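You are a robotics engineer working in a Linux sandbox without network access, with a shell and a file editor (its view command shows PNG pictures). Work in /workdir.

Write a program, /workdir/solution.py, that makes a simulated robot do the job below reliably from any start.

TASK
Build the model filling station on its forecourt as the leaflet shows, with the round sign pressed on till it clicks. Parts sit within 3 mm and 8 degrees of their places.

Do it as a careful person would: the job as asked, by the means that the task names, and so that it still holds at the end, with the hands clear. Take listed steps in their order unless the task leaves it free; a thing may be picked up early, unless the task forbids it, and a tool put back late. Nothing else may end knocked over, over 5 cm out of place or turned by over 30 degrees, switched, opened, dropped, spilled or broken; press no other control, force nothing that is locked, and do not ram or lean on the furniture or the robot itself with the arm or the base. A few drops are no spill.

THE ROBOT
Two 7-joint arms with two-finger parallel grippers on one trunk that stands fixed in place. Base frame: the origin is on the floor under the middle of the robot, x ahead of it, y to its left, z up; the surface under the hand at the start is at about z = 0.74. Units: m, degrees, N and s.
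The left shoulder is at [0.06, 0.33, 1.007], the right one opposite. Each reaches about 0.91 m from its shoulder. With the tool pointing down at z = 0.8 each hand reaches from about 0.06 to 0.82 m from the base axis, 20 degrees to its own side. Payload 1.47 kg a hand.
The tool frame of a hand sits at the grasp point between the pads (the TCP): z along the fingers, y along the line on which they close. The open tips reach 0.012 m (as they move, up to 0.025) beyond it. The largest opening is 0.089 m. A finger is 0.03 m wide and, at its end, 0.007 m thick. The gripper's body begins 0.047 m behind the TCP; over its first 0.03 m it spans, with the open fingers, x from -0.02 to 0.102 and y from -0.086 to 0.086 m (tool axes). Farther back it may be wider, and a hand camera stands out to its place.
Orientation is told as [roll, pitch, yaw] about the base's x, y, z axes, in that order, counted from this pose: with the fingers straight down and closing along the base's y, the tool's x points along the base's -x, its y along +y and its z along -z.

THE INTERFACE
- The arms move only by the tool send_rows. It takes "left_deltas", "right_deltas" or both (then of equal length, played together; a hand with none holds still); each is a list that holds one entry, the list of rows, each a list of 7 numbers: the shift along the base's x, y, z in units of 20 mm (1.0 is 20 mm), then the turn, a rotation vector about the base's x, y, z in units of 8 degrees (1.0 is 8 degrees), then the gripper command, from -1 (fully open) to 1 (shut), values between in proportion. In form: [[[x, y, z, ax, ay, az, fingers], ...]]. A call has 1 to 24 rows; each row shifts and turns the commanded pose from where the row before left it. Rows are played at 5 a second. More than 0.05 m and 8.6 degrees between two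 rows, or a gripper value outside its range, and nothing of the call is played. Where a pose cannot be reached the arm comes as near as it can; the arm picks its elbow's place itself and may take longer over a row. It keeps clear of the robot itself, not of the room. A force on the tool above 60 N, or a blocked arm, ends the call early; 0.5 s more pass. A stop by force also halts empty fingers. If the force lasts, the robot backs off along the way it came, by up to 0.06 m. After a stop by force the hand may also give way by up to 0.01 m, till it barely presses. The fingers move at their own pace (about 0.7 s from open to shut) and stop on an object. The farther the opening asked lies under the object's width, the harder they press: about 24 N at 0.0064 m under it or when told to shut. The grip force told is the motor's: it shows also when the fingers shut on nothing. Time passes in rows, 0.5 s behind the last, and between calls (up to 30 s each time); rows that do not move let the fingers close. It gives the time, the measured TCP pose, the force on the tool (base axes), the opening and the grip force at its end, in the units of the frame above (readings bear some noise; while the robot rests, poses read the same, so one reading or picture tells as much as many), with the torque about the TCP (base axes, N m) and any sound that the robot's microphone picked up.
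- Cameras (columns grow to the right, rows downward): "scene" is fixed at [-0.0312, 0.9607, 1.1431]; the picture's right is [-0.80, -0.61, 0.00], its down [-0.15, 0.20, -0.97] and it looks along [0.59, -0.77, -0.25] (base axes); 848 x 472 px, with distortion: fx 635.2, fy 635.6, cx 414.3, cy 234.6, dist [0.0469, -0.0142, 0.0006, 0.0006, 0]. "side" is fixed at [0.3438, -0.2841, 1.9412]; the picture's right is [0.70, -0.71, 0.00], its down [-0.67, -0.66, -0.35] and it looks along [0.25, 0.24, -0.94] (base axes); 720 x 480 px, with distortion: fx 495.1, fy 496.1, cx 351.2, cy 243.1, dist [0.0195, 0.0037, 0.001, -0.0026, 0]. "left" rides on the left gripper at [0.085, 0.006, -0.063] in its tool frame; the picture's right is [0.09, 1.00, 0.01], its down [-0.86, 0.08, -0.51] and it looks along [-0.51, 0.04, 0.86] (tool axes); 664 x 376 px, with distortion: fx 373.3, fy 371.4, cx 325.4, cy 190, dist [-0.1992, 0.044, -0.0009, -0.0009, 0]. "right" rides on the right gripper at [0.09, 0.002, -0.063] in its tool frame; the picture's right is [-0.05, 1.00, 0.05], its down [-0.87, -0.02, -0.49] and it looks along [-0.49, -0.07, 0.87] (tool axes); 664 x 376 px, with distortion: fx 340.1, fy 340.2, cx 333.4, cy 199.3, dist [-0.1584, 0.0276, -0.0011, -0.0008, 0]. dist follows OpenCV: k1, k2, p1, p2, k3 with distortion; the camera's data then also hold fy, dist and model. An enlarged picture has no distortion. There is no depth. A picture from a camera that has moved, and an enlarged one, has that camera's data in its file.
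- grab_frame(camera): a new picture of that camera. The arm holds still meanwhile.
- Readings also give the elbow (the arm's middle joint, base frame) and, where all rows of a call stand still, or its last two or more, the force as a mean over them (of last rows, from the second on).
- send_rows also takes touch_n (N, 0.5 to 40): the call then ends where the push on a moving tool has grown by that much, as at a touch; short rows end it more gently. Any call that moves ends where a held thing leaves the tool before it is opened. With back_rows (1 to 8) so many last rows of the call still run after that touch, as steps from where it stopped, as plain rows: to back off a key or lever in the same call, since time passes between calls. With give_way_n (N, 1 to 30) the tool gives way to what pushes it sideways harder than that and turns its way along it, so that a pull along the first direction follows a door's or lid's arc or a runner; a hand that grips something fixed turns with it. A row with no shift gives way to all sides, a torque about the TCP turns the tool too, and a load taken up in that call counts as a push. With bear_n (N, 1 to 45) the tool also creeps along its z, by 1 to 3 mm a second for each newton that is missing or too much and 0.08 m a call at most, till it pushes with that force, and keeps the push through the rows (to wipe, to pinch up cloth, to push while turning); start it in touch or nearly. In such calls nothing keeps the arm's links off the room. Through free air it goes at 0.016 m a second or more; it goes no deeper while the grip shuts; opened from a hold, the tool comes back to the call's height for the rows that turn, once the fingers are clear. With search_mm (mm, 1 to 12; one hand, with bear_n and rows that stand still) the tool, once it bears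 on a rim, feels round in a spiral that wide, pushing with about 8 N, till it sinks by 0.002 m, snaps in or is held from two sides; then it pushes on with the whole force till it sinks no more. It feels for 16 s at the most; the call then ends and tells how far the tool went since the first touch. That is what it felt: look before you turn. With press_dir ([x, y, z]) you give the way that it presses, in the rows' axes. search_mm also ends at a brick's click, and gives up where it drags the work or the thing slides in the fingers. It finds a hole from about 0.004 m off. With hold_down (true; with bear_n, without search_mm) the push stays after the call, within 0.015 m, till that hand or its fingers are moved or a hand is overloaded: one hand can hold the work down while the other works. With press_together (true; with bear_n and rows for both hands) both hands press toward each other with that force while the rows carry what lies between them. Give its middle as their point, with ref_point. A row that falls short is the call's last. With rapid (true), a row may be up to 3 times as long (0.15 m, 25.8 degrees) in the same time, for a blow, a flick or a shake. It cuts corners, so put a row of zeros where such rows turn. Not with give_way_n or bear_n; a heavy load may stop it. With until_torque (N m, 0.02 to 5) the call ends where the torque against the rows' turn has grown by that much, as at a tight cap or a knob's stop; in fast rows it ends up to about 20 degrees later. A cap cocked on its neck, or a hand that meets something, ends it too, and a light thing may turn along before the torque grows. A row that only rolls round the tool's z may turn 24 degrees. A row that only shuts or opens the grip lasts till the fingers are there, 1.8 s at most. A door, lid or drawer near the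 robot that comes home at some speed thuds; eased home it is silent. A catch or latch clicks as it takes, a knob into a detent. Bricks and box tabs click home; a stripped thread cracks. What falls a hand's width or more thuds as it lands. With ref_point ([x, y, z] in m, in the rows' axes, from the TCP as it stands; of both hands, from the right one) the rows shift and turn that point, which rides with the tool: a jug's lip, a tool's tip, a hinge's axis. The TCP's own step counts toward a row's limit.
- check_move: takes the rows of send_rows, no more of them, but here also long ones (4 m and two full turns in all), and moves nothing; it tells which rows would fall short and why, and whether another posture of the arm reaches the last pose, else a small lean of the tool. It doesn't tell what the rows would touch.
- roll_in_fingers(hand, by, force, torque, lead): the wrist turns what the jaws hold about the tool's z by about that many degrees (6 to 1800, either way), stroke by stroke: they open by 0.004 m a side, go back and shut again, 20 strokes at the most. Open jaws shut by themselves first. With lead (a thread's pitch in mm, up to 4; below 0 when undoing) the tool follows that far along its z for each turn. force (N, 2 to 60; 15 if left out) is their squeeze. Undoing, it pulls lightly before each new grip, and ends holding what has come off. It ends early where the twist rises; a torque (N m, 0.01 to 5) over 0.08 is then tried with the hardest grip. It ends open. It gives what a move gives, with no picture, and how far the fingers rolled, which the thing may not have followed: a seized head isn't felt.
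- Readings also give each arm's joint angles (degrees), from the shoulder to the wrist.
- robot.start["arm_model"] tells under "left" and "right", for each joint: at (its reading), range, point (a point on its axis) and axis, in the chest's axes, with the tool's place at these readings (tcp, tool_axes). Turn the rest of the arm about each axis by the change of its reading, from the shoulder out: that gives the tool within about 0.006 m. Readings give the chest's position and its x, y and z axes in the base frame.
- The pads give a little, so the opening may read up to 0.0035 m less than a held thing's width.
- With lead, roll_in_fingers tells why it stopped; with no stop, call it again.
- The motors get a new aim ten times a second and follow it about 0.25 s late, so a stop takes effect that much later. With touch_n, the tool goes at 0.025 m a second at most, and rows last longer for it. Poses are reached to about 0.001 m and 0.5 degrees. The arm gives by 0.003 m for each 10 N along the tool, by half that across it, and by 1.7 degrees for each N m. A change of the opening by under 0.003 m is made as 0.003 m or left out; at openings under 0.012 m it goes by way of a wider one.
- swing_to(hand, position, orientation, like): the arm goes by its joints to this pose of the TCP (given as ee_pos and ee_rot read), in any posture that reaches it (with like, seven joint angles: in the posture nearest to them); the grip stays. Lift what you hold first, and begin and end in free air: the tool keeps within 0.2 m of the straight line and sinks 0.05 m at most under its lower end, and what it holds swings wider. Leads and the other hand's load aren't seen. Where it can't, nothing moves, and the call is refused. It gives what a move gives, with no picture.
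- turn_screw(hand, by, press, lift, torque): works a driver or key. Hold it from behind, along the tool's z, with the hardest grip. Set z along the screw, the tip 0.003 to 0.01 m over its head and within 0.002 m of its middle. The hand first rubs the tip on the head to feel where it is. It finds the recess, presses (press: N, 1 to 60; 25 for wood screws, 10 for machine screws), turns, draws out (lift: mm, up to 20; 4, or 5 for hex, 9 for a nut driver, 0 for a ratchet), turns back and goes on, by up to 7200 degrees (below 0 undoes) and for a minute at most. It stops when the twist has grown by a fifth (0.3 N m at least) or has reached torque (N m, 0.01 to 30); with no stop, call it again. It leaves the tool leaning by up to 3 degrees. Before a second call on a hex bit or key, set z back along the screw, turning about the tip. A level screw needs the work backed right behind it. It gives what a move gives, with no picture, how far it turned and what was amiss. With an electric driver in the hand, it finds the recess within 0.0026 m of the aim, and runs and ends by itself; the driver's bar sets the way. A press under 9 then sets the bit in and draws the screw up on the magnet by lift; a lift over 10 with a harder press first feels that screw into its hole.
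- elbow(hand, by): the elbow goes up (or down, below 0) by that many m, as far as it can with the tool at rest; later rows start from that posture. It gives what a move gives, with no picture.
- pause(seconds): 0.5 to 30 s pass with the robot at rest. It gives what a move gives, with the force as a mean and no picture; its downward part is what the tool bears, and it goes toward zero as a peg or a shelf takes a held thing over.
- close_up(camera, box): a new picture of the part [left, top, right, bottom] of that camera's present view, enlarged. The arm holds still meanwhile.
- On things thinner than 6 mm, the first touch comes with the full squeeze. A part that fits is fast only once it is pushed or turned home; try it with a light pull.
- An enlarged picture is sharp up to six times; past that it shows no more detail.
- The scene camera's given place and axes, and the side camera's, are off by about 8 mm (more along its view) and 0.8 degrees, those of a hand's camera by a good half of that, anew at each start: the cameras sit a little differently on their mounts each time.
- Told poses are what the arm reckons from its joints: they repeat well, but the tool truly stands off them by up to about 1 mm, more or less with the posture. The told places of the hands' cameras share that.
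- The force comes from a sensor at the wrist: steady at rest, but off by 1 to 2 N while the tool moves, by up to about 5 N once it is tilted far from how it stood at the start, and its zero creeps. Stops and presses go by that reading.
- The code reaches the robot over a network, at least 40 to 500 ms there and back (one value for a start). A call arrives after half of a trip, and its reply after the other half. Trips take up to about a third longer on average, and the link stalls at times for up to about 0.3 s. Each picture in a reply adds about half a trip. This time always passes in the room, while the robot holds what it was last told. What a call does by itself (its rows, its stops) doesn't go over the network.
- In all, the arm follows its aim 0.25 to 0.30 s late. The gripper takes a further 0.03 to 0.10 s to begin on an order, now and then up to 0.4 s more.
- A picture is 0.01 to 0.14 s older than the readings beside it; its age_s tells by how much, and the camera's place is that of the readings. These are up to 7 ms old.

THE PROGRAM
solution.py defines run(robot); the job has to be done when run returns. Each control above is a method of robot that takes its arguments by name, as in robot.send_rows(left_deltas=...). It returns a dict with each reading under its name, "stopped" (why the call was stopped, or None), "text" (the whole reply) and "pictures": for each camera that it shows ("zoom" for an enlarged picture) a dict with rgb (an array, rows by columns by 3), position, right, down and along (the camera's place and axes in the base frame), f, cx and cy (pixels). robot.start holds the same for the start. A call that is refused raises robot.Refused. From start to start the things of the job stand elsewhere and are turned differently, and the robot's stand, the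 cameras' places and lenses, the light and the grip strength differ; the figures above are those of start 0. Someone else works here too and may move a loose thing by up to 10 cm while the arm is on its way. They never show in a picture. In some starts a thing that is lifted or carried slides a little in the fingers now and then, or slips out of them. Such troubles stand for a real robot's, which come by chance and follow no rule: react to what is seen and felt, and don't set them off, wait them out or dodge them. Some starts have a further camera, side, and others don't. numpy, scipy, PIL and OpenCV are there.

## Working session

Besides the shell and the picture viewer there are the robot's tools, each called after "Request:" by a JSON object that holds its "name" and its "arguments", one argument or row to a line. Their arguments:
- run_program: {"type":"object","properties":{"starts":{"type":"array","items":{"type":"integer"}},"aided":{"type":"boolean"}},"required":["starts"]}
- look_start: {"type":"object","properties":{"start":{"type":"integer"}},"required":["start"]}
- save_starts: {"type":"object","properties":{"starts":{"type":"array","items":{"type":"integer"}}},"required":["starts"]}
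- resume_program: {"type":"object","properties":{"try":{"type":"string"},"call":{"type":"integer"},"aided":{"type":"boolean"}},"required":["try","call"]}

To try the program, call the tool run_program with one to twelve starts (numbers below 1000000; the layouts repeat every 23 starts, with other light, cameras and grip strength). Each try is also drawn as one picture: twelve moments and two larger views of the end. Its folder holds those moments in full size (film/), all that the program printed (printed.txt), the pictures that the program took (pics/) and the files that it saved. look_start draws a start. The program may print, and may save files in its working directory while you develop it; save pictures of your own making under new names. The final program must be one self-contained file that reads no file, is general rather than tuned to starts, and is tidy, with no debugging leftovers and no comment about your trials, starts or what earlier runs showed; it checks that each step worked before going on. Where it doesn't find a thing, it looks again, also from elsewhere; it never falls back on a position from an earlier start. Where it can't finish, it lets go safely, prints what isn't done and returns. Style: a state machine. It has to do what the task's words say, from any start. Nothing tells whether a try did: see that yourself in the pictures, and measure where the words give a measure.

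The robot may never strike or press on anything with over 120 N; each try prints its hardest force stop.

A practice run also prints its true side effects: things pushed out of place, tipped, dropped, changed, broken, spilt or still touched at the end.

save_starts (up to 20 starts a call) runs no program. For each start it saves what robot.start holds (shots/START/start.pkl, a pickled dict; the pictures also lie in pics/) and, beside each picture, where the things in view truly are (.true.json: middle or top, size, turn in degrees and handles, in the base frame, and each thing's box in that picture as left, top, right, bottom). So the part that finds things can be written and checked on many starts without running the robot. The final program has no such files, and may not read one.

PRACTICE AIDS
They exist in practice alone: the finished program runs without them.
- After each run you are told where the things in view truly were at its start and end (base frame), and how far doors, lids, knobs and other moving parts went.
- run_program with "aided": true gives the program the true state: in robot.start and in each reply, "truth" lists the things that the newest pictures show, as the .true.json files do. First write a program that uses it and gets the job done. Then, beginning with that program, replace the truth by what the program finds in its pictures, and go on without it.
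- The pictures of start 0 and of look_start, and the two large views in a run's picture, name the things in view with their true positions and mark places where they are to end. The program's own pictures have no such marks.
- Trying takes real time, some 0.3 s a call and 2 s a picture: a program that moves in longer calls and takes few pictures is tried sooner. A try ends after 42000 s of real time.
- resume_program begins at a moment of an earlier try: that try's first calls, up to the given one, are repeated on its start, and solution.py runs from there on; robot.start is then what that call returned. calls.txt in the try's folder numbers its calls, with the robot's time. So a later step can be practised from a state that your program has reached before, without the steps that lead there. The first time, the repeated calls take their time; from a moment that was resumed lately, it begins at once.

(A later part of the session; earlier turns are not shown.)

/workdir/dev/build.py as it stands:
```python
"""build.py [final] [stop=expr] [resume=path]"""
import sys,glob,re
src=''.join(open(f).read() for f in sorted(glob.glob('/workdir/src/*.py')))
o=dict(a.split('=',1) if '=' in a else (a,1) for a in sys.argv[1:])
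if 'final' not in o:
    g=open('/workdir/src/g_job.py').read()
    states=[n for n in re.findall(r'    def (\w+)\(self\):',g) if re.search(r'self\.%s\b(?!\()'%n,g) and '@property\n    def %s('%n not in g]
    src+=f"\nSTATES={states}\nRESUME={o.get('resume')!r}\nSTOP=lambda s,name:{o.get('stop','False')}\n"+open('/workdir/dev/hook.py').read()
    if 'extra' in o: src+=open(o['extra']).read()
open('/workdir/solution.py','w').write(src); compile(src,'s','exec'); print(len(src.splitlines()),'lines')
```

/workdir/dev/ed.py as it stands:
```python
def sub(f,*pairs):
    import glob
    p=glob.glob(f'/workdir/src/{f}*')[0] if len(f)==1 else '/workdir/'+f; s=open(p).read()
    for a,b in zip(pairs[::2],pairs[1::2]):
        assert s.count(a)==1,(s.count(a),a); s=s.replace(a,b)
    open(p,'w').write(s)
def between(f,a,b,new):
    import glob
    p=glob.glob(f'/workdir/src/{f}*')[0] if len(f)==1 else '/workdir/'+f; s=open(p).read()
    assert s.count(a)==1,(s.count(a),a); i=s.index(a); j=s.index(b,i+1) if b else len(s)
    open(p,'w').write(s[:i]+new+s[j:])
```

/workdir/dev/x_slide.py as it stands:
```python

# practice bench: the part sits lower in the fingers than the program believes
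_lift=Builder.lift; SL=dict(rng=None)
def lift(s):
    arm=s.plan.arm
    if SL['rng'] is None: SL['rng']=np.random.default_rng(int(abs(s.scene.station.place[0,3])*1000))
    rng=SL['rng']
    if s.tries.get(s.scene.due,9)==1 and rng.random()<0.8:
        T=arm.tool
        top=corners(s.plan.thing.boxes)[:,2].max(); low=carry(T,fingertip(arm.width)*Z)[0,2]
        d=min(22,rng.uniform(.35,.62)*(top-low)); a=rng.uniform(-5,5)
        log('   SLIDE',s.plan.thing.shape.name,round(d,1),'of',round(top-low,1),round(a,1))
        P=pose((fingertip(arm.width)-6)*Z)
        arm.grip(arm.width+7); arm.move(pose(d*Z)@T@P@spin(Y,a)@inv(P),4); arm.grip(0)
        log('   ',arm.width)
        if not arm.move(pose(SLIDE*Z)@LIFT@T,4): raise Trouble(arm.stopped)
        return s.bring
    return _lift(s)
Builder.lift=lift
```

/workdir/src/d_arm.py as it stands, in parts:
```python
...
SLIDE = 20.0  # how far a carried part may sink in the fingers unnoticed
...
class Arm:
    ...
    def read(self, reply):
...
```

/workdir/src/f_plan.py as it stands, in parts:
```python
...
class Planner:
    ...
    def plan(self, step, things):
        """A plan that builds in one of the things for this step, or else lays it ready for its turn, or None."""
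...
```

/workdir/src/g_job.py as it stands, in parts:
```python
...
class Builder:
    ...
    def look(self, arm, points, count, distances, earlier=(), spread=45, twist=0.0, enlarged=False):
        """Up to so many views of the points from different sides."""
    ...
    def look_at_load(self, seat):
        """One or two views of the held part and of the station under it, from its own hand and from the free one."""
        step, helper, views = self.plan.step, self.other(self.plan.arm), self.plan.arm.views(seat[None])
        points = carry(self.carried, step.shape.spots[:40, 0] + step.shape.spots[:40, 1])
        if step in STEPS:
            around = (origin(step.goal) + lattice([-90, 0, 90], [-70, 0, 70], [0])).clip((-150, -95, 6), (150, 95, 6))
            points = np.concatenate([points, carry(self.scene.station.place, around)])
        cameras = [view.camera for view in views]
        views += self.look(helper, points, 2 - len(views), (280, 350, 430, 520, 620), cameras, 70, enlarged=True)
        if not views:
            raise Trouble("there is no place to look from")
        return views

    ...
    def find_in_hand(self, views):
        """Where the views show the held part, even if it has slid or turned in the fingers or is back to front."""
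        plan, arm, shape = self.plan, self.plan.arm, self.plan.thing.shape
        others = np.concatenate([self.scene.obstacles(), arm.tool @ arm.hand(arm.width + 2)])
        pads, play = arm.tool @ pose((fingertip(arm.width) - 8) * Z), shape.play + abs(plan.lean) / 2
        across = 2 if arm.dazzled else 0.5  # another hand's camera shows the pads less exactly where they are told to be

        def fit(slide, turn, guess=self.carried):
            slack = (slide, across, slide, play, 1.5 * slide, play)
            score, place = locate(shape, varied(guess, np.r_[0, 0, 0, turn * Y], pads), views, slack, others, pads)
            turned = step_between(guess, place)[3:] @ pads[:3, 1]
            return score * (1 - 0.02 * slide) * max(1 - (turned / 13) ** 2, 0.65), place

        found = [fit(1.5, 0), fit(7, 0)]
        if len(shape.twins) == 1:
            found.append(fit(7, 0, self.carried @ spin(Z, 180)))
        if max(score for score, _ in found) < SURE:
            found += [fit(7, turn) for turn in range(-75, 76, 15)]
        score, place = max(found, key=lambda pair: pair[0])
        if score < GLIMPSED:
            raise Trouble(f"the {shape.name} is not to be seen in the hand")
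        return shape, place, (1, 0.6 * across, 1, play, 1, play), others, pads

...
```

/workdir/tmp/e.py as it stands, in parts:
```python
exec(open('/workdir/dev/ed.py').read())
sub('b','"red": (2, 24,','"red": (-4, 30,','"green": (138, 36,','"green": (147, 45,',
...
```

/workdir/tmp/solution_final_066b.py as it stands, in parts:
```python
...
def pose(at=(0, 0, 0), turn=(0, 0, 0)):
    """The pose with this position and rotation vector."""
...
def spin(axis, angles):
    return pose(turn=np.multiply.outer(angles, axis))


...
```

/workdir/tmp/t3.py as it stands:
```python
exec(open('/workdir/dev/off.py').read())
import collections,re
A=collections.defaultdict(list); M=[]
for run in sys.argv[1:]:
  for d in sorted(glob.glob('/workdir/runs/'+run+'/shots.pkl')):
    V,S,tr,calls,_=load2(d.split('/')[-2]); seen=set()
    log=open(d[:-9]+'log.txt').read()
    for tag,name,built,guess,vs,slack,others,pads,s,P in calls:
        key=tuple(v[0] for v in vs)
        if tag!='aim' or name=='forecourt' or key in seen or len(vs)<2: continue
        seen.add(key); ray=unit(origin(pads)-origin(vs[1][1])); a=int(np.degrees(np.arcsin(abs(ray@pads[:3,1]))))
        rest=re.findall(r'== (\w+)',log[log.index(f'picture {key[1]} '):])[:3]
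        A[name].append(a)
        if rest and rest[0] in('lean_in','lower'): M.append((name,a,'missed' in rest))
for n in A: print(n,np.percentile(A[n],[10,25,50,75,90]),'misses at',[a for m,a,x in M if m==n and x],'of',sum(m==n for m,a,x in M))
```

```bash
cd /workdir && python3 - <<'EOF'
exec(open('dev/ed.py').read())
sub('g','''        cameras = [view.camera for view in views]
        views += self.look(helper, points, 2 - len(views), (280, 350, 430, 520, 620), cameras, 70, enlarged=True)
''','''        edge_on = self.plan.arm.tool @ spin(Y, np.arange(0, 360, 20))  # from where a slide between the pads hardly shows
        views += self.look(helper, points, 2 - len(views), (280, 350, 430, 520, 620), edge_on, 50, enlarged=True)
''',
'''        found = [fit(1.5, 0), fit(7, 0)]
''','''        found = [fit(1.5, 0), fit(7, 0), fit(7, 0, pose(-0.7 * SLIDE * Z) @ self.carried)]
''')
EOF
python3 dev/build.py "stop=s.setbacks>12 or max(s.tries.values())>7" extra=dev/x_slide.py
```

```text
2500 lines
```

Request:
{"name": "run_program", "arguments": {
  "starts": [2420,2423,2426,2428,2430],
  "aided": true
}}

```text
start 2420: the program ran to its end; ended at 1677 s after 837 calls; force stops 0; side effects: none; picture: runs/075_start2420/film.png
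truly, at the start (base frame, m): shop front middle [0.67, 0.26, 0.79], turned 97.0 degrees; long shop wall middle [0.774, 0.272, 0.79], turned 97.0 degrees; short shop wall middle [0.717, 0.306, 0.79], turned -173.0 degrees; short shop wall middle [0.727, 0.226, 0.79], turned -173.0 degrees; shop roof middle [0.584, 0.227, 0.762], turned -45.0 degrees; red fuel pump middle [0.738, -0.281, 0.782], turned -89.0 degrees; green fuel pump middle [0.706, -0.189, 0.782], turned 21.0 degrees; canopy column middle [0.801, -0.178, 0.803], turned 7.0 degrees; canopy column middle [0.805, -0.257, 0.803], turned 81.0 degrees; station canopy middle [0.6, -0.276, 0.758], turned 82.0 degrees; sign pole middle [0.833, -0.307, 0.802], turned 93.0 degrees; model taxi middle [0.462, 0.193, 0.765], turned 121.0 degrees; round sign middle [0.701, -0.256, 0.759], turned 161.0 degrees; plaster forecourt middle [0.651, -0.006, 0.762], turned -83.0 degrees
truly, at the end (base frame, m): shop front middle [0.697, -0.084, 0.796], turned -83.0 degrees; long shop wall middle [0.741, -0.079, 0.796], turned 97.0 degrees; short shop wall middle [0.725, -0.131, 0.796], turned -83.0 degrees; short shop wall middle [0.713, -0.03, 0.796], turned -83.0 degrees; shop roof middle [0.72, -0.081, 0.84], turned -83.0 degrees; red fuel pump middle [0.632, 0.052, 0.794], turned -83.0 degrees; green fuel pump middle [0.637, 0.012, 0.794], turned 97.0 degrees; canopy column middle [0.627, 0.092, 0.809], turned 97.0 degrees; canopy column middle [0.642, -0.028, 0.809], turned -173.0 degrees; station canopy middle [0.634, 0.032, 0.86], turned 97.0 degrees; sign pole middle [0.604, -0.131, 0.806], turned 96.0 degrees; model taxi middle [0.582, 0.025, 0.783], turned -83.0 degrees; round sign middle [0.604, -0.131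, 0.877], turned 95.0 degrees
bring: stopped in row 8 (right hand): the force on the tool changed by as much as was asked; the commanded pose now lies on the row's line, as far along as the tool got
aim: the sign has slipped out
The filling station is built.
goals shop fr 697,-83,796; long wa 740,-78,796; short w 713,-30,796; short w 725,-131,796; roof 719,-81,839; red pum 632,52,794; green p 637,12,794; column 627,92,809; column 642,-27,809; canopy 635,32,860; pole 604,-131,806; taxi 581,26,784; sign 604,-131,876; F [651.2, -6.2, 768.3]
robot 1677 s real 2166 s calls 837 pics 171 MB 706

start 2423: the program ran to its end; ended at 1697 s after 906 calls; force stops 0; side effects: none; picture: runs/075_start2423/film.png
truly, at the start (base frame, m): shop front middle [0.761, 0.245, 0.793], turned 90.0 degrees; long shop wall middle [0.673, 0.237, 0.793], turned 93.0 degrees; short shop wall middle [0.729, 0.27, 0.793], turned -168.0 degrees; short shop wall middle [0.708, 0.205, 0.793], turned 180.0 degrees; shop roof middle [0.577, 0.265, 0.765], turned -80.0 degrees; red fuel pump middle [0.643, -0.25, 0.785], turned -162.0 degrees; green fuel pump middle [0.674, -0.272, 0.785], turned 171.0 degrees; canopy column middle [0.73, -0.223, 0.806], turned 78.0 degrees; canopy column middle [0.731, -0.263, 0.806], turned 82.0 degrees; station canopy middle [0.469, -0.239, 0.761], turned -48.0 degrees; sign pole middle [0.764, -0.339, 0.805], turned 93.0 degrees; model taxi middle [0.466, 0.218, 0.768], turned -130.0 degrees; round sign middle [0.595, -0.349, 0.762], turned 150.0 degrees
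truly, at the end (base frame, m): shop front middle [0.64, -0.099, 0.799], turned -90.0 degrees; long shop wall middle [0.685, -0.099, 0.799], turned 90.0 degrees; short shop wall middle [0.663, -0.15, 0.799], turned -90.0 degrees; short shop wall middle [0.663, -0.048, 0.799], turned 90.0 degrees; shop roof middle [0.663, -0.099, 0.843], turned 90.0 degrees; red fuel pump middle [0.593, 0.044, 0.797], turned -90.0 degrees; green fuel pump middle [0.593, 0.003, 0.797], turned 90.0 degrees; canopy column middle [0.593, 0.084, 0.812], turned 90.0 degrees; canopy column middle [0.593, -0.037, 0.812], turned -91.0 degrees; station canopy middle [0.593, 0.023, 0.863], turned -90.0 degrees; sign pole middle [0.542, -0.134, 0.809], turned -90.0 degrees; model taxi middle [0.54, 0.023, 0.786], turned -90.0 degrees; round sign middle [0.542, -0.134, 0.88], turned 90.0 degrees
bring: stopped in row 10 (left hand): the force on the tool changed by as much as was asked; the commanded pose now lies on the row's line, as far along as the tool got
take: the hand met something on its way to the roof
bring: stopped (right hand): the held thing left the tool; the commanded pose is now the measured one
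bring: stopped (right hand): the held thing left the tool; the commanded pose is now the measured one
bring: stopped in row 4 (right hand): the force on the tool changed by as much as was asked; the commanded pose now lies on the row's line, as far along as the tool got
The filling station is built.
goals shop fr 640,-100,799; long wa 684,-100,799; short w 663,-49,799; short w 662,-151,799; roof 662,-100,842; red pum 593,43,797; green p 593,3,797; column 593,83,811; column 593,-37,811; canopy 593,23,863; pole 542,-135,809; taxi 539,23,787; sign 542,-135,879; F [604.7, -17.3, 771.2]
robot 1697 s real 2303 s calls 906 pics 201 MB 718

start 2426: the program ran to its end; ended at 1478 s after 761 calls; force stops 0; side effects: none; picture: runs/075_start2426/film.png
truly, at the start (base frame, m): shop front middle [0.732, 0.425, 0.794], turned 81.0 degrees; long shop wall middle [0.649, 0.419, 0.794], turned -90.0 degrees; short shop wall middle [0.685, 0.453, 0.794], turned 172.0 degrees; short shop wall middle [0.682, 0.376, 0.794], turned 179.0 degrees; shop roof middle [0.589, 0.4, 0.766], turned -82.0 degrees; red fuel pump middle [0.634, -0.048, 0.786], turned -83.0 degrees; green fuel pump middle [0.652, -0.096, 0.786], turned 64.0 degrees; canopy column middle [0.744, -0.053, 0.807], turned 87.0 degrees; canopy column middle [0.744, -0.109, 0.807], turned 2.0 degrees; station canopy middle [0.487, -0.115, 0.762], turned -74.0 degrees; sign pole middle [0.73, -0.181, 0.806], turned 76.0 degrees; model taxi middle [0.437, 0.419, 0.769], turned 24.0 degrees; round sign middle [0.674, -0.166, 0.763], turned -50.0 degrees
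truly, at the end (base frame, m): shop front middle [0.635, 0.075, 0.8], turned -90.0 degrees; long shop wall middle [0.679, 0.075, 0.8], turned -90.0 degrees; short shop wall middle [0.658, 0.126, 0.8], turned -90.0 degrees; short shop wall middle [0.658, 0.024, 0.8], turned 90.0 degrees; shop roof middle [0.657, 0.075, 0.844], turned -89.0 degrees; red fuel pump middle [0.587, 0.217, 0.798], turned 90.0 degrees; green fuel pump middle [0.587, 0.177, 0.798], turned 89.0 degrees; canopy column middle [0.587, 0.136, 0.813], turned 180.0 degrees; canopy column middle [0.587, 0.257, 0.813], turned 90.0 degrees; station canopy middle [0.587, 0.197, 0.864], turned -90.0 degrees; sign pole middle [0.537, 0.039, 0.81], turned 90.0 degrees; model taxi middle [0.533, 0.196, 0.787], turned -90.0 degrees; round sign middle [0.537, 0.039, 0.881], turned 90.0 degrees
bring: stopped (left hand): the held thing left the tool; the commanded pose is now the measured one
bring: stopped in row 4 (right hand): the force on the tool changed by as much as was asked; the commanded pose now lies on the row's line, as far along as the tool got
bring: stopped in row 4 (right hand): the force on the tool changed by as much as was asked; the commanded pose now lies on the row's line, as far along as the tool got
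The filling station is built.
goals shop fr 635,74,801; long wa 679,74,801; short w 657,125,801; short w 657,23,801; roof 657,74,844; red pum 587,216,798; green p 587,176,798; column 587,256,813; column 587,136,813; canopy 587,196,865; pole 537,38,811; taxi 533,196,789; sign 537,38,881; F [599.3, 155.8, 772.8]
robot 1478 s real 1976 s calls 761 pics 167 MB 727

start 2428: the program ran to its end; ended at 1511 s after 815 calls; force stops 0; side effects: none; picture: runs/075_start2428/film.png
truly, at the start (base frame, m): shop front middle [0.724, 0.444, 0.776], turned -88.0 degrees; long shop wall middle [0.636, 0.421, 0.776], turned -88.0 degrees; short shop wall middle [0.666, 0.456, 0.776], turned -167.0 degrees; short shop wall middle [0.704, 0.371, 0.776], turned -180.0 degrees; shop roof middle [0.363, 0.389, 0.74], turned 100.0 degrees; red fuel pump middle [0.643, -0.105, 0.768], turned 143.0 degrees; green fuel pump middle [0.637, -0.035, 0.768], turned 118.0 degrees; canopy column middle [0.752, -0.067, 0.789], turned -176.0 degrees; canopy column middle [0.748, -0.103, 0.789], turned 92.0 degrees; station canopy middle [0.485, -0.154, 0.744], turned 129.0 degrees; sign pole middle [0.763, -0.145, 0.788], turned 92.0 degrees; model taxi middle [0.564, 0.45, 0.755], turned -46.0 degrees; round sign middle [0.681, -0.078, 0.744], turned 90.0 degrees; plaster forecourt middle [0.594, 0.157, 0.748], turned -88.0 degrees
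truly, at the end (base frame, m): shop front middle [0.632, 0.076, 0.782], turned -88.0 degrees; long shop wall middle [0.677, 0.077, 0.782], turned -88.0 degrees; short shop wall middle [0.657, 0.026, 0.782], turned 92.0 degrees; short shop wall middle [0.653, 0.128, 0.782], turned 92.0 degrees; shop roof middle [0.655, 0.077, 0.826], turned 92.0 degrees; red fuel pump middle [0.58, 0.217, 0.78], turned -87.0 degrees; green fuel pump middle [0.581, 0.176, 0.78], turned 92.0 degrees; canopy column middle [0.582, 0.137, 0.795], turned -88.0 degrees; canopy column middle [0.578, 0.257, 0.795], turned 92.0 degrees; station canopy middle [0.581, 0.197, 0.846], turned 92.0 degrees; sign pole middle [0.536, 0.037, 0.792], turned 92.0 degrees; model taxi middle [0.527, 0.194, 0.769], turned -88.0 degrees; round sign middle [0.536, 0.037, 0.863], turned 92.0 degrees
bring: stopped in row 4 (left hand): the force on the tool changed by as much as was asked; the commanded pose now lies on the row's line, as far along as the tool got
bring: stopped in row 5 (left hand): the force on the tool changed by as much as was asked; the commanded pose now lies on the row's line, as far along as the tool got
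bring: stopped in row 8 (left hand): the force on the tool changed by as much as was asked; the commanded pose now lies on the row's line, as far along as the tool got
bring: stopped in row 5 (right hand): the held thing left the tool; the commanded pose is now the measured one
lift: stopped in row 10 (left hand): the held thing left the tool; the commanded pose is now the measured one
bring: stopped in row 4 (right hand): the force on the tool changed by as much as was asked; the commanded pose now lies on the row's line, as far along as the tool got
The filling station is built.
goals shop fr 633,76,782; long wa 677,78,782; short w 653,128,782; short w 657,26,782; roof 655,77,825; red pum 580,216,780; green p 581,176,780; column 579,256,795; column 583,136,795; canopy 581,196,846; pole 536,37,792; taxi 527,195,770; sign 536,37,862; F [594.1, 156.9, 754.3]
robot 1511 s real 2019 s calls 815 pics 168 MB 714

start 2430: the program ran to its end; ended at 1505 s after 837 calls; force stops 0; side effects: none; picture: runs/075_start2430/film.png
truly, at the start (base frame, m): shop front middle [0.78, 0.294, 0.791], turned -91.0 degrees; long shop wall middle [0.675, 0.296, 0.791], turned -91.0 degrees; short shop wall middle [0.748, 0.317, 0.791], turned -169.0 degrees; short shop wall middle [0.709, 0.261, 0.791], turned 179.0 degrees; shop roof middle [0.542, 0.361, 0.763], turned -110.0 degrees; red fuel pump middle [0.645, -0.193, 0.783], turned -143.0 degrees; green fuel pump middle [0.665, -0.213, 0.783], turned 46.0 degrees; canopy column middle [0.759, -0.178, 0.804], turned -95.0 degrees; canopy column middle [0.75, -0.209, 0.804], turned 92.0 degrees; station canopy middle [0.464, -0.243, 0.758], turned -159.0 degrees; sign pole middle [0.773, -0.282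, 0.803], turned 94.0 degrees; model taxi middle [0.462, 0.242, 0.766], turned 177.0 degrees; round sign middle [0.684, -0.291, 0.76], turned 113.0 degrees
truly, at the end (base frame, m): shop front middle [0.653, -0.048, 0.797], turned -91.0 degrees; long shop wall middle [0.697, -0.049, 0.797], turned 89.0 degrees; short shop wall middle [0.675, -0.099, 0.797], turned -91.0 degrees; short shop wall middle [0.677, 0.003, 0.797], turned 89.0 degrees; shop roof middle [0.676, -0.047, 0.841], turned -91.0 degrees; red fuel pump middle [0.608, 0.096, 0.795], turned -91.0 degrees; green fuel pump middle [0.607, 0.056, 0.795], turned 89.0 degrees; canopy column middle [0.606, 0.016, 0.81], turned -1.0 degrees; canopy column middle [0.609, 0.136, 0.81], turned 89.0 degrees; station canopy middle [0.608, 0.076, 0.861], turned 89.0 degrees; sign pole middle [0.555, -0.081, 0.807], turned 89.0 degrees; model taxi middle [0.554, 0.076, 0.784], turned -91.0 degrees; round sign middle [0.555, -0.081, 0.878], turned 89.0 degrees
bring: stopped in row 10 (left hand): the force on the tool changed by as much as was asked; the commanded pose now lies on the row's line, as far along as the tool got
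bring: stopped in row 13 (right hand): the force on the tool changed by as much as was asked; the commanded pose now lies on the row's line, as far along as the tool got
bring: stopped in row 8 (right hand): the force on the tool changed by as much as was asked; the commanded pose now lies on the row's line, as far along as the tool got
bring: stopped in row 4 (right hand): the force on the tool changed by as much as was asked; the commanded pose now lies on the row's line, as far along as the tool got
lift: stopped in row 4 (right hand): the held thing left the tool; the commanded pose is now the measured one
The filling station is built.
goals shop fr 654,-48,798; long wa 698,-49,798; short w 677,3,798; short w 675,-99,798; roof 676,-48,841; red pum 609,95,795; green p 608,55,795; column 609,135,810; column 607,15,810; canopy 608,75,862; pole 555,-82,807; taxi 554,76,786; sign 555,-82,878; F [619.4, 34.7, 769.7]
robot 1505 s real 2064 s calls 837 pics 181 MB 706
```

```bash
cd /workdir && export OMP_NUM_THREADS=1 && for s in 2420 2423 2426 2428 2430; do echo "-- $s"; grep -E "SLIDE|!!|== missed|== inspect|== drag|== set_down" runs/075_start$s/log.txt | cut -c1-62 | tr '\n' ';' | sed 's/   SLIDE//g; s/Trouble//g; s/ of [0-9.-]* [0-9.-]*//g; s/stopped in row//g'; echo; done; python3 tmp/t3.py '075*'
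```

```text
-- 2420
 long wall -1.2; shop front 14.9; roof 1.2; red pump 16.5; green pump 15.0; column 19.7;!! (" 8 (right hand): the force on the to; canopy 5.4; pole 7.2;== missed call 624 real 1720; sign 3.3;!! ('the sign has slipped out'); taxi 12.6;== inspect call 820 real 2133;
-- 2423
 short wall 12.9; short wall 20.5;!! (" 10 (left hand): the force on the to; long wall 9.1;!! ('the hand met something on its way to the roof'); red pump 18.2; green pump 16.1;!! ('stopped (right hand): the held thing left the tool; column 20.1; column 21.0;!! ('stopped (right hand): the held thing left the tool; canopy 7.4; pole 22;!! (" 4 (right hand): the force on the to; sign 2.3; taxi 4.6;== inspect call 892 real 2281;
-- 2426
 short wall 17.2; short wall 17.1; long wall 14.0; roof 4.8; red pump 18.2;!! ('stopped (left hand): the held thing left the tool;; green pump 20.7;!! (" 4 (right hand): the force on the to; column 17.9; pole 22;!! (" 4 (right hand): the force on the to;== inspect call 747 real 1955;
-- 2428
 short wall 19.2;!! (" 4 (left hand): the force on the too; long wall 20.2;!! (" 5 (left hand): the force on the too; shop front 17.1;!! (" 8 (left hand): the force on the too; roof 5.2; red pump 14.5; green pump 14.3; column 7.2; column 20.3;!! (' 5 (right hand): the held thing left; canopy 3.0; pole 22;!! (" 4 (right hand): the force on the to; sign 4.8; taxi 5.9;== inspect call 798 real 1994;
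-- 2430
 short wall 12.7; short wall 21.7;!! (" 10 (left hand): the force on the to; long wall 16.0; shop front 7.1;== missed call 272 real 896; roof 6.0; red pump 13.7; green pump 19.6;!! (" 13 (right hand): the force on the t; column 22;!! (" 8 (right hand): the force on the to; column 22; canopy 8.0; pole 22;!! (" 4 (right hand): the force on the to; sign 4.9;== missed call 724 real 1856; taxi 15.4;== inspect call 823 real 2041;
short wall [52.6 56.  59.  64.  67.2] misses at [] of 10
long wall [51.  52.  66.  69.5 70. ] misses at [] of 6
shop front [46.3  54.25 57.   59.25 60.  ] misses at [60] of 7
roof [43.   44.75 51.5  57.5  59.5 ] misses at [] of 5
red pump [32.6 47.  55.  57.  57.4] misses at [] of 5
green pump [52.4 54.  55.  57.  57.2] misses at [] of 5
column [43.4 46.5 56.  59.5 61.2] misses at [] of 10
canopy [49.   53.75 59.5  60.75 61.  ] misses at [] of 5
pole [50.9  53.25 54.   57.   65.3 ] misses at [54] of 6
sign [41.   45.5  50.   53.75 58.5 ] misses at [50] of 6
taxi [44.   44.75 45.5  47.25 52.8 ] misses at [] of 9
```

```bash
cd /workdir && n=$(grep -n "met something" runs/075_start2423/log.txt | head -1 | cut -d: -f1); sed -n "$((n-30)),$((n+45))p" runs/075_start2423/log.txt | grep -v "swing_to" | cut -c1-170
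```

```text
== check call 321 real 1018
   picture 76 left
   picture 77 right
   locate forecourt [76] 0.69 [-0.3, -0.0, 0.3] [-0.0, 0.0, -0.1]
   locate forecourt [77] 0.64 [-0.6, -0.1, 0.1] [-0.1, -0.1, -0.2]
   locate shop front [76, 77] 0.90 [0.2, 0.3, 0.1] [0.1, -0.3, -0.1]
   locate shop front [76, 77] 0.90 [0.5, 0.3, 0.1] [0.2, -0.8, -0.1]
== choose call 323 real 1020
   picture 78 left
   picture 79 left
   picture 80 left
   review 1s missing [] 
     roof 0.91 [576.7, 264.2, 754.8] [-0.4, -0.1, 100.3] 
     taxi 0.66 [467.1, 219.1, 751.8] [0.2, 6.6, -130.0]
   PLAN roof left w57.0 tilt 20/20 [-7.3, 0.0, 28.6] [180.0, -20.0, 0.0] 
== approach call 332 real 1036
   #333 t610.8 send_rows l 1  F [-0.1, 0.7, 0.5] w 66.2  
   picture 81 left
   locate roof [81] 1.01 [-0.1, -0.3, 0.3] [-0.1, -0.0, -0.0]
== take call 336 real 1043
   #337 t616.4 send_rows l 1  F [-0.1, 0.6, 0.4] w 66.2  
   #338 t620.3 send_rows l 15 {'touch_n': 4} F [-0.1, 0.9, 1.5] w 67.0 stopped in row 15 (left hand): the force on the tool changed by as much as was asked; the commanded
!! Trouble('the hand met something on its way to the roof')
== recover call 338 real 1049
   #339 t623.1 send_rows l 4 {'touch_n': 6} F [-0.2, 0.7, 0.3] w 66.2  
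== survey call 341 real 1056
   picture 82 right
   picture 83 right
   picture 84 right
   picture 85 right
   locate forecourt [82, 83, 84, 85] 0.90 [-0.0, -0.4, 0.1] [-0.0, 0.0, -0.0]
   picture 86 left
   picture 87 left
   picture 88 left
   review 9s missing [] 
     sign 0.72 [580.9, -371.7, 763.6] [92.0, -0.6, 148.9] 
     canopy 0.72 [469.9, -239.3, 754.6] [-4.3, 4.1, 131.4] 
     taxi 0.67 [467.5, 218.7, 751.9] [0.5, 6.7, -130.0] 
     red pump 0.67 [642.7, -250.9, 756.3] [-0.2, 0.1, 17.9] 
     green pump 0.54 [673.6, -272.5, 756.7] [-0.3, -0.4, -9.0] 
     column 0.51 [730.7, -264.0, 756.7] [0.2, -0.1, -9.6] 
     pole 0.47 [764.5, -341.0, 755.6] [-0.6, 0.5, 93.7] 
     column 0.45 [730.4, -225.6, 756.2] [-1.0, -0.6, -12.2]
   offsets [0.1, -0.4, -0.2]
   cal ['[4.1, 5.0, 4.1] [0.2, 0.1, -0.2]', '[1.8, -0.3, -0.1] [0.3, -0.1, -0.7]'] [605.1, -17.4, 771.4] [0.0, 0.0, -90.2] leaflet [364.6, 193.3, -24.1] [0.0, 0.0, -0.4]
== choose call 359 real 1104
   picture 89 left
   picture 90 left
   picture 91 left
   review 5s missing [] 
```

```bash
cd /workdir && python3 dev/build.py final && cp solution.py tmp/solution_final_076.py && rm -rf tmp/src_076 && cp -r src tmp/src_076 && python3 - <<'EOF'
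import re,collections
s=open('solution.py').read()
names=set(re.findall(r'def (\w+)',s))|set(re.findall(r'^([A-Z_]+)\b',s,re.M))|set(re.findall(r'self\.(\w+)',s))
c=collections.Counter(re.findall(r'\w+',s))
print([n for n in names if c[n]<2], max(map(len,s.splitlines())), re.findall(r'\bopen\(|pickle|truth|print\(',s))
EOF
python3 -m pyflakes solution.py 2>/dev/null; cat dev/chk.py
```

```text
2352 lines
[] 132 ['print(', 'print(']
"""reads lines 'start: x y z yaw; ...' in the order of the truth list; fits the forecourt and prints the worst errors"""
import sys,numpy as np,itertools
N='front long short short roof red green col col canopy pole taxi sign'.split()
G=np.array([(82,36,28),(82,80,28),(31,58,28),(133,58,28),(82,58,71.2),(-60,-12,25.5),(-20,-12,25.5),(-100,-12,40.3),(20,-12,40.3),(-40,-12,92),(118,-62,37.8),(-40,-66,14.5),(118,-62,108.5)],float)
PER=np.array([360,180,180,180,180,180,180,90,90,180,180,360,180])
for l in sys.stdin:
    if ':' not in l: continue
    s,r=l.split(':'); T=np.array([[float(x) for x in p.split()] for p in r.split(';')]); best=None
    for a,b in itertools.product(([2,3],[3,2]),([7,8],[8,7])):
        g=G.copy(); g[[2,3]]=G[a]; g[[7,8]]=G[b]
        p,q=(x[:,0]+1j*x[:,1] for x in (g-g.mean(0),T-T.mean(0))); w=(q*p.conj()).sum(); w/=abs(w)
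        dz=T[:,2]-g[:,2]; dz-=np.median(dz); e=np.hypot(abs(q-w*p),dz); da=abs((T[:,3]-np.degrees(np.angle(w))+PER/2)%PER-PER/2)
        if best is None or e.max()<best[0]: best=(e.max(),N[e.argmax()],da.max(),N[da.argmax()],T[12,2]-T[10,2])
    print(s,'worst %.1f mm (%s), %.1f deg (%s), sign over pole %.0f'%best)
```

Request:
{"name": "run_program", "arguments": {
  "starts": [1078,1079,1080,1081,1082]
}}

```text
start 1078: the program ran to its end; ended at 1481 s after 657 calls; force stops 0; side effects: none; picture: runs/076_start1078/film.png
truly, at the start (base frame, m): shop front middle [0.632, 0.482, 0.779], turned 99.0 degrees; long shop wall middle [0.736, 0.498, 0.779], turned 99.0 degrees; short shop wall middle [0.662, 0.531, 0.779], turned -172.0 degrees; short shop wall middle [0.673, 0.452, 0.779], turned -166.0 degrees; shop roof middle [0.542, 0.471, 0.751], turned 95.0 degrees; red fuel pump middle [0.692, -0.018, 0.771], turned 117.0 degrees; green fuel pump middle [0.688, 0.018, 0.771], turned 118.0 degrees; canopy column middle [0.778, 0.031, 0.792], turned 10.0 degrees; canopy column middle [0.811, -0.004, 0.792], turned 107.0 degrees; station canopy middle [0.555, -0.142, 0.747], turned -132.0 degrees; sign pole middle [0.809, -0.052, 0.791], turned -55.0 degrees; model taxi middle [0.448, 0.468, 0.754], turned 147.0 degrees; round sign middle [0.687, -0.079, 0.748], turned -156.0 degrees; plaster forecourt middle [0.623, 0.215, 0.751], turned -81.0 degrees; blue project board middle [0.652, 0.22, 0.743], turned -81.0 degrees
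truly, at the end (base frame, m): shop front middle [0.67, 0.139, 0.785], turned -81.0 degrees; long shop wall middle [0.714, 0.146, 0.785], turned -82.0 degrees; short shop wall middle [0.7, 0.092, 0.785], turned 99.0 degrees; short shop wall middle [0.685, 0.193, 0.785], turned 98.0 degrees; shop roof middle [0.692, 0.142, 0.829], turned 99.0 degrees; red fuel pump middle [0.601, 0.273, 0.783], turned -81.0 degrees; green fuel pump middle [0.607, 0.233, 0.783], turned -81.0 degrees; canopy column middle [0.595, 0.312, 0.798], turned -81.0 degrees; canopy column middle [0.613, 0.193, 0.798], turned 99.0 degrees; station canopy middle [0.604, 0.252, 0.849], turned -81.0 degrees; sign pole middle [0.579, 0.089, 0.795], turned -81.0 degrees; model taxi middle [0.551, 0.245, 0.772], turned -81.0 degrees; round sign middle [0.579, 0.089, 0.866], turned 98.0 degrees
The filling station is built.

start 1079: the program ran to its end; ended at 1209 s after 657 calls; force stops 0; side effects: none; picture: runs/076_start1079/film.png
truly, at the start (base frame, m): shop front middle [0.665, 0.418, 0.791], turned 93.0 degrees; long shop wall middle [0.77, 0.425, 0.791], turned 94.0 degrees; short shop wall middle [0.692, 0.456, 0.791], turned -170.0 degrees; short shop wall middle [0.698, 0.395, 0.791], turned -168.0 degrees; shop roof middle [0.454, 0.42, 0.758], turned 69.0 degrees; red fuel pump middle [0.695, -0.099, 0.782], turned -37.0 degrees; green fuel pump middle [0.709, -0.057, 0.782], turned -130.0 degrees; canopy column middle [0.793, -0.046, 0.803], turned -175.0 degrees; canopy column middle [0.797, -0.101, 0.803], turned -178.0 degrees; station canopy middle [0.601, -0.102, 0.759], turned -135.0 degrees; sign pole middle [0.816, -0.157, 0.803], turned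 79.0 degrees; model taxi middle [0.453, 0.108, 0.763], turned 14.0 degrees; round sign middle [0.746, -0.122, 0.759], turned 166.0 degrees
truly, at the end (base frame, m): shop front middle [0.675, 0.073, 0.797], turned -86.0 degrees; long shop wall middle [0.719, 0.076, 0.797], turned -86.0 degrees; short shop wall middle [0.701, 0.024, 0.797], turned 94.0 degrees; short shop wall middle [0.694, 0.126, 0.797], turned -86.0 degrees; shop roof middle [0.696, 0.075, 0.84], turned 94.0 degrees; red fuel pump middle [0.617, 0.211, 0.794], turned 94.0 degrees; green fuel pump middle [0.62, 0.171, 0.794], turned -86.0 degrees; canopy column middle [0.623, 0.132, 0.809], turned -86.0 degrees; canopy column middle [0.614, 0.252, 0.809], turned 94.0 degrees; station canopy middle [0.618, 0.191, 0.861], turned 94.0 degrees; sign pole middle [0.58, 0.03, 0.807], turned 94.0 degrees; model taxi middle [0.565, 0.188, 0.783], turned -86.0 degrees; round sign middle [0.58, 0.03, 0.877], turned 95.0 degrees
bring: stopped (left hand): the held thing left the tool; the commanded pose is now the measured one
The filling station is built.

start 1080: the program ran to its end; ended at 1510 s after 746 calls; force stops 0; side effects: none; picture: runs/076_start1080/film.png
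truly, at the start (base frame, m): shop front middle [0.57, -0.34, 0.776], turned -97.0 degrees; long shop wall middle [0.466, -0.327, 0.776], turned -97.0 degrees; short shop wall middle [0.535, -0.361, 0.776], turned -25.0 degrees; short shop wall middle [0.523, -0.294, 0.776], turned -7.0 degrees; shop roof middle [0.689, -0.432, 0.748], turned 52.0 degrees; red fuel pump middle [0.645, 0.152, 0.768], turned -135.0 degrees; green fuel pump middle [0.652, 0.199, 0.768], turned -91.0 degrees; canopy column middle [0.537, 0.14, 0.789], turned -97.0 degrees; canopy column middle [0.56, 0.175, 0.789], turned -173.0 degrees; station canopy middle [0.782, 0.22, 0.744], turned 24.0 degrees; sign pole middle [0.533, 0.237, 0.788], turned 90.0 degrees; model taxi middle [0.802, -0.446, 0.747], turned 87.0 degrees; round sign middle [0.619, 0.264, 0.744], turned 165.0 degrees; model filling station leaflet middle [0.417, 0.312, 0.863], turned 82.0 degrees; club t-shirt middle [0.355, -0.082, 0.767], its own corners (two of the hem, then the upper outer ends) [[0.371, -0.002, 0.732], [0.379, -0.084, 0.732], [0.256, -0.088, 0.734], [0.429, -0.032, 0.735]], the middle of its top edge [0.292, -0.168, 0.732], 17% lying open; blue project board middle [0.624, -0.083, 0.74], turned 82.0 degrees
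truly, at the end (base frame, m): shop front middle [0.628, 0.0, 0.782], turned 83.0 degrees; long shop wall middle [0.584, 0.005, 0.783], turned -97.0 degrees; short shop wall middle [0.612, 0.053, 0.782], turned 83.0 degrees; short shop wall middle [0.599, -0.048, 0.782], turned 83.0 degrees; shop roof middle [0.604, 0.003, 0.826], turned -98.0 degrees; red fuel pump middle [0.658, -0.147, 0.78], turned 83.0 degrees; green fuel pump middle [0.663, -0.108, 0.78], turned -97.0 degrees; canopy column middle [0.652, -0.187, 0.795], turned 83.0 degrees; canopy column middle [0.668, -0.068, 0.795], turned -97.0 degrees; station canopy middle [0.66, -0.128, 0.846], turned -98.0 degrees; sign pole middle [0.73, 0.023, 0.792], turned -97.0 degrees; model taxi middle [0.714, -0.135, 0.769], turned 83.0 degrees; round sign middle [0.73, 0.023, 0.863], turned 83.0 degrees; model filling station leaflet middle [0.417, 0.312, 0.863], turned 82.0 degrees
lift: stopped in row 6 (left hand): the held thing left the tool; the commanded pose is now the measured one
The filling station is built.

start 1081: the program ran to its end; ended at 1261 s after 629 calls; force stops 0; side effects: none; picture: runs/076_start1081/film.png
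truly, at the start (base frame, m): shop front middle [0.762, 0.267, 0.786], turned 94.0 degrees; long shop wall middle [0.657, 0.26, 0.786], turned -86.0 degrees; short shop wall middle [0.706, 0.304, 0.786], turned -176.0 degrees; short shop wall middle [0.726, 0.23, 0.786], turned -176.0 degrees; shop roof middle [0.545, 0.312, 0.757], turned 87.0 degrees; red fuel pump middle [0.668, -0.205, 0.777], turned 118.0 degrees; green fuel pump middle [0.674, -0.259, 0.777], turned -28.0 degrees; canopy column middle [0.786, -0.204, 0.798], turned 90.0 degrees; canopy column middle [0.781, -0.237, 0.798], turned 16.0 degrees; station canopy middle [0.605, -0.296, 0.754], turned 138.0 degrees; sign pole middle [0.81, -0.296, 0.798], turned 96.0 degrees; model taxi middle [0.406, 0.304, 0.756], turned -155.0 degrees; round sign middle [0.621, -0.224, 0.754], turned -103.0 degrees; plaster forecourt middle [0.626, -0.005, 0.758], turned -86.0 degrees; blue project board middle [0.656, -0.003, 0.75], turned -86.0 degrees
truly, at the end (base frame, m): shop front middle [0.668, -0.085, 0.792], turned -86.0 degrees; long shop wall middle [0.712, -0.081, 0.792], turned -86.0 degrees; short shop wall middle [0.686, -0.032, 0.792], turned -86.0 degrees; short shop wall middle [0.694, -0.133, 0.792], turned -86.0 degrees; shop roof middle [0.69, -0.083, 0.835], turned 94.0 degrees; red fuel pump middle [0.61, 0.054, 0.789], turned -86.0 degrees; green fuel pump middle [0.613, 0.014, 0.789], turned -86.0 degrees; canopy column middle [0.615, -0.026, 0.804], turned 4.0 degrees; canopy column middle [0.607, 0.094, 0.804], turned 4.0 degrees; station canopy middle [0.611, 0.034, 0.856], turned 94.0 degrees; sign pole middle [0.573, -0.127, 0.802], turned 94.0 degrees; model taxi middle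 [0.558, 0.03, 0.778], turned -86.0 degrees; round sign middle [0.573, -0.127, 0.872], turned 94.0 degrees
The filling station is built.

start 1082: the program ran to its end; ended at 1280 s after 666 calls; force stops 0; side effects: none; picture: runs/076_start1082/film.png
truly, at the start (base frame, m): shop front middle [0.776, 0.312, 0.795], turned -82.0 degrees; long shop wall middle [0.672, 0.297, 0.795], turned -82.0 degrees; short shop wall middle [0.74, 0.332, 0.795], turned 178.0 degrees; short shop wall middle [0.701, 0.269, 0.795], turned -178.0 degrees; shop roof middle [0.494, 0.005, 0.761], turned 82.0 degrees; red fuel pump middle [0.734, -0.154, 0.787], turned 33.0 degrees; green fuel pump middle [0.747, -0.217, 0.787], turned -78.0 degrees; canopy column middle [0.844, -0.185, 0.808], turned -101.0 degrees; canopy column middle [0.842, -0.212, 0.808], turned -82.0 degrees; station canopy middle [0.588, -0.219, 0.763], turned 125.0 degrees; sign pole middle [0.833, -0.252, 0.807], turned -97.0 degrees; model taxi middle [0.545, 0.316, 0.774], turned -3.0 degrees; round sign middle [0.725, -0.269, 0.764], turned -92.0 degrees
truly, at the end (base frame, m): shop front middle [0.708, -0.046, 0.801], turned -82.0 degrees; long shop wall middle [0.752, -0.039, 0.801], turned -82.0 degrees; short shop wall middle [0.723, 0.008, 0.801], turned 98.0 degrees; short shop wall middle [0.738, -0.093, 0.801], turned -82.0 degrees; shop roof middle [0.73, -0.043, 0.845], turned -82.0 degrees; red fuel pump middle [0.64, 0.088, 0.799], turned 98.0 degrees; green fuel pump middle [0.646, 0.048, 0.799], turned 98.0 degrees; canopy column middle [0.652, 0.008, 0.814], turned 8.0 degrees; canopy column middle [0.634, 0.127, 0.814], turned -82.0 degrees; station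 canopy middle [0.643, 0.068, 0.865], turned 98.0 degrees; sign pole middle [0.616, -0.096, 0.811], turned -82.0 degrees; model taxi middle [0.589, 0.06, 0.788], turned -81.0 degrees; round sign middle [0.616, -0.096, 0.882], turned 98.0 degrees
The filling station is built.
```

```bash
cd /workdir && python3 dev/chk.py <<'EOF'
1078: 670 139 785 -81; 714 146 785 -82; 700 92 785 99; 685 193 785 98; 692 142 829 99; 601 273 783 -81; 607 233 783 -81; 595 312 798 -81; 613 193 798 99; 604 252 849 -81; 579 89 795 -81; 551 245 772 -81; 579 89 866 98
1079: 675 73 797 -86; 719 76 797 -86; 701 24 797 94; 694 126 797 -86; 696 75 840 94; 617 211 794 94; 620 171 794 -86; 623 132 809 -86; 614 252 809 94; 618 191 861 94; 580 30 807 94; 565 188 783 -86; 580 30 877 95
1080: 628 0 782 83; 584 5 783 -97; 612 53 782 83; 599 -48 782 83; 604 3 826 -98; 658 -147 780 83; 663 -108 780 -97; 652 -187 795 83; 668 -68 795 -97; 660 -128 846 -98; 730 23 792 -97; 714 -135 769 83; 730 23 863 83
1081: 668 -85 792 -86; 712 -81 792 -86; 686 -32 792 -86; 694 -133 792 -86; 690 -83 835 94; 610 54 789 -86; 613 14 789 -86; 615 -26 804 4; 607 94 804 4; 611 34 856 94; 573 -127 802 94; 558 30 778 -86; 573 -127 872 94
1082: 708 -46 801 -82; 752 -39 801 -82; 723 8 801 98; 738 -93 801 -82; 730 -43 845 -82; 640 88 799 98; 646 48 799 98; 652 8 814 8; 634 127 814 -82; 643 68 865 98; 616 -96 811 -82; 589 60 788 -81; 616 -96 882 98
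EOF
```

```text
1078 worst 0.9 mm (short), 0.7 deg (long), sign over pole 71
1079 worst 1.1 mm (roof), 0.9 deg (sign), sign over pole 70
1080 worst 2.0 mm (roof), 0.8 deg (roof), sign over pole 71
1081 worst 0.8 mm (front), 0.1 deg (front), sign over pole 70
1082 worst 0.8 mm (short), 0.6 deg (taxi), sign over pole 71
```

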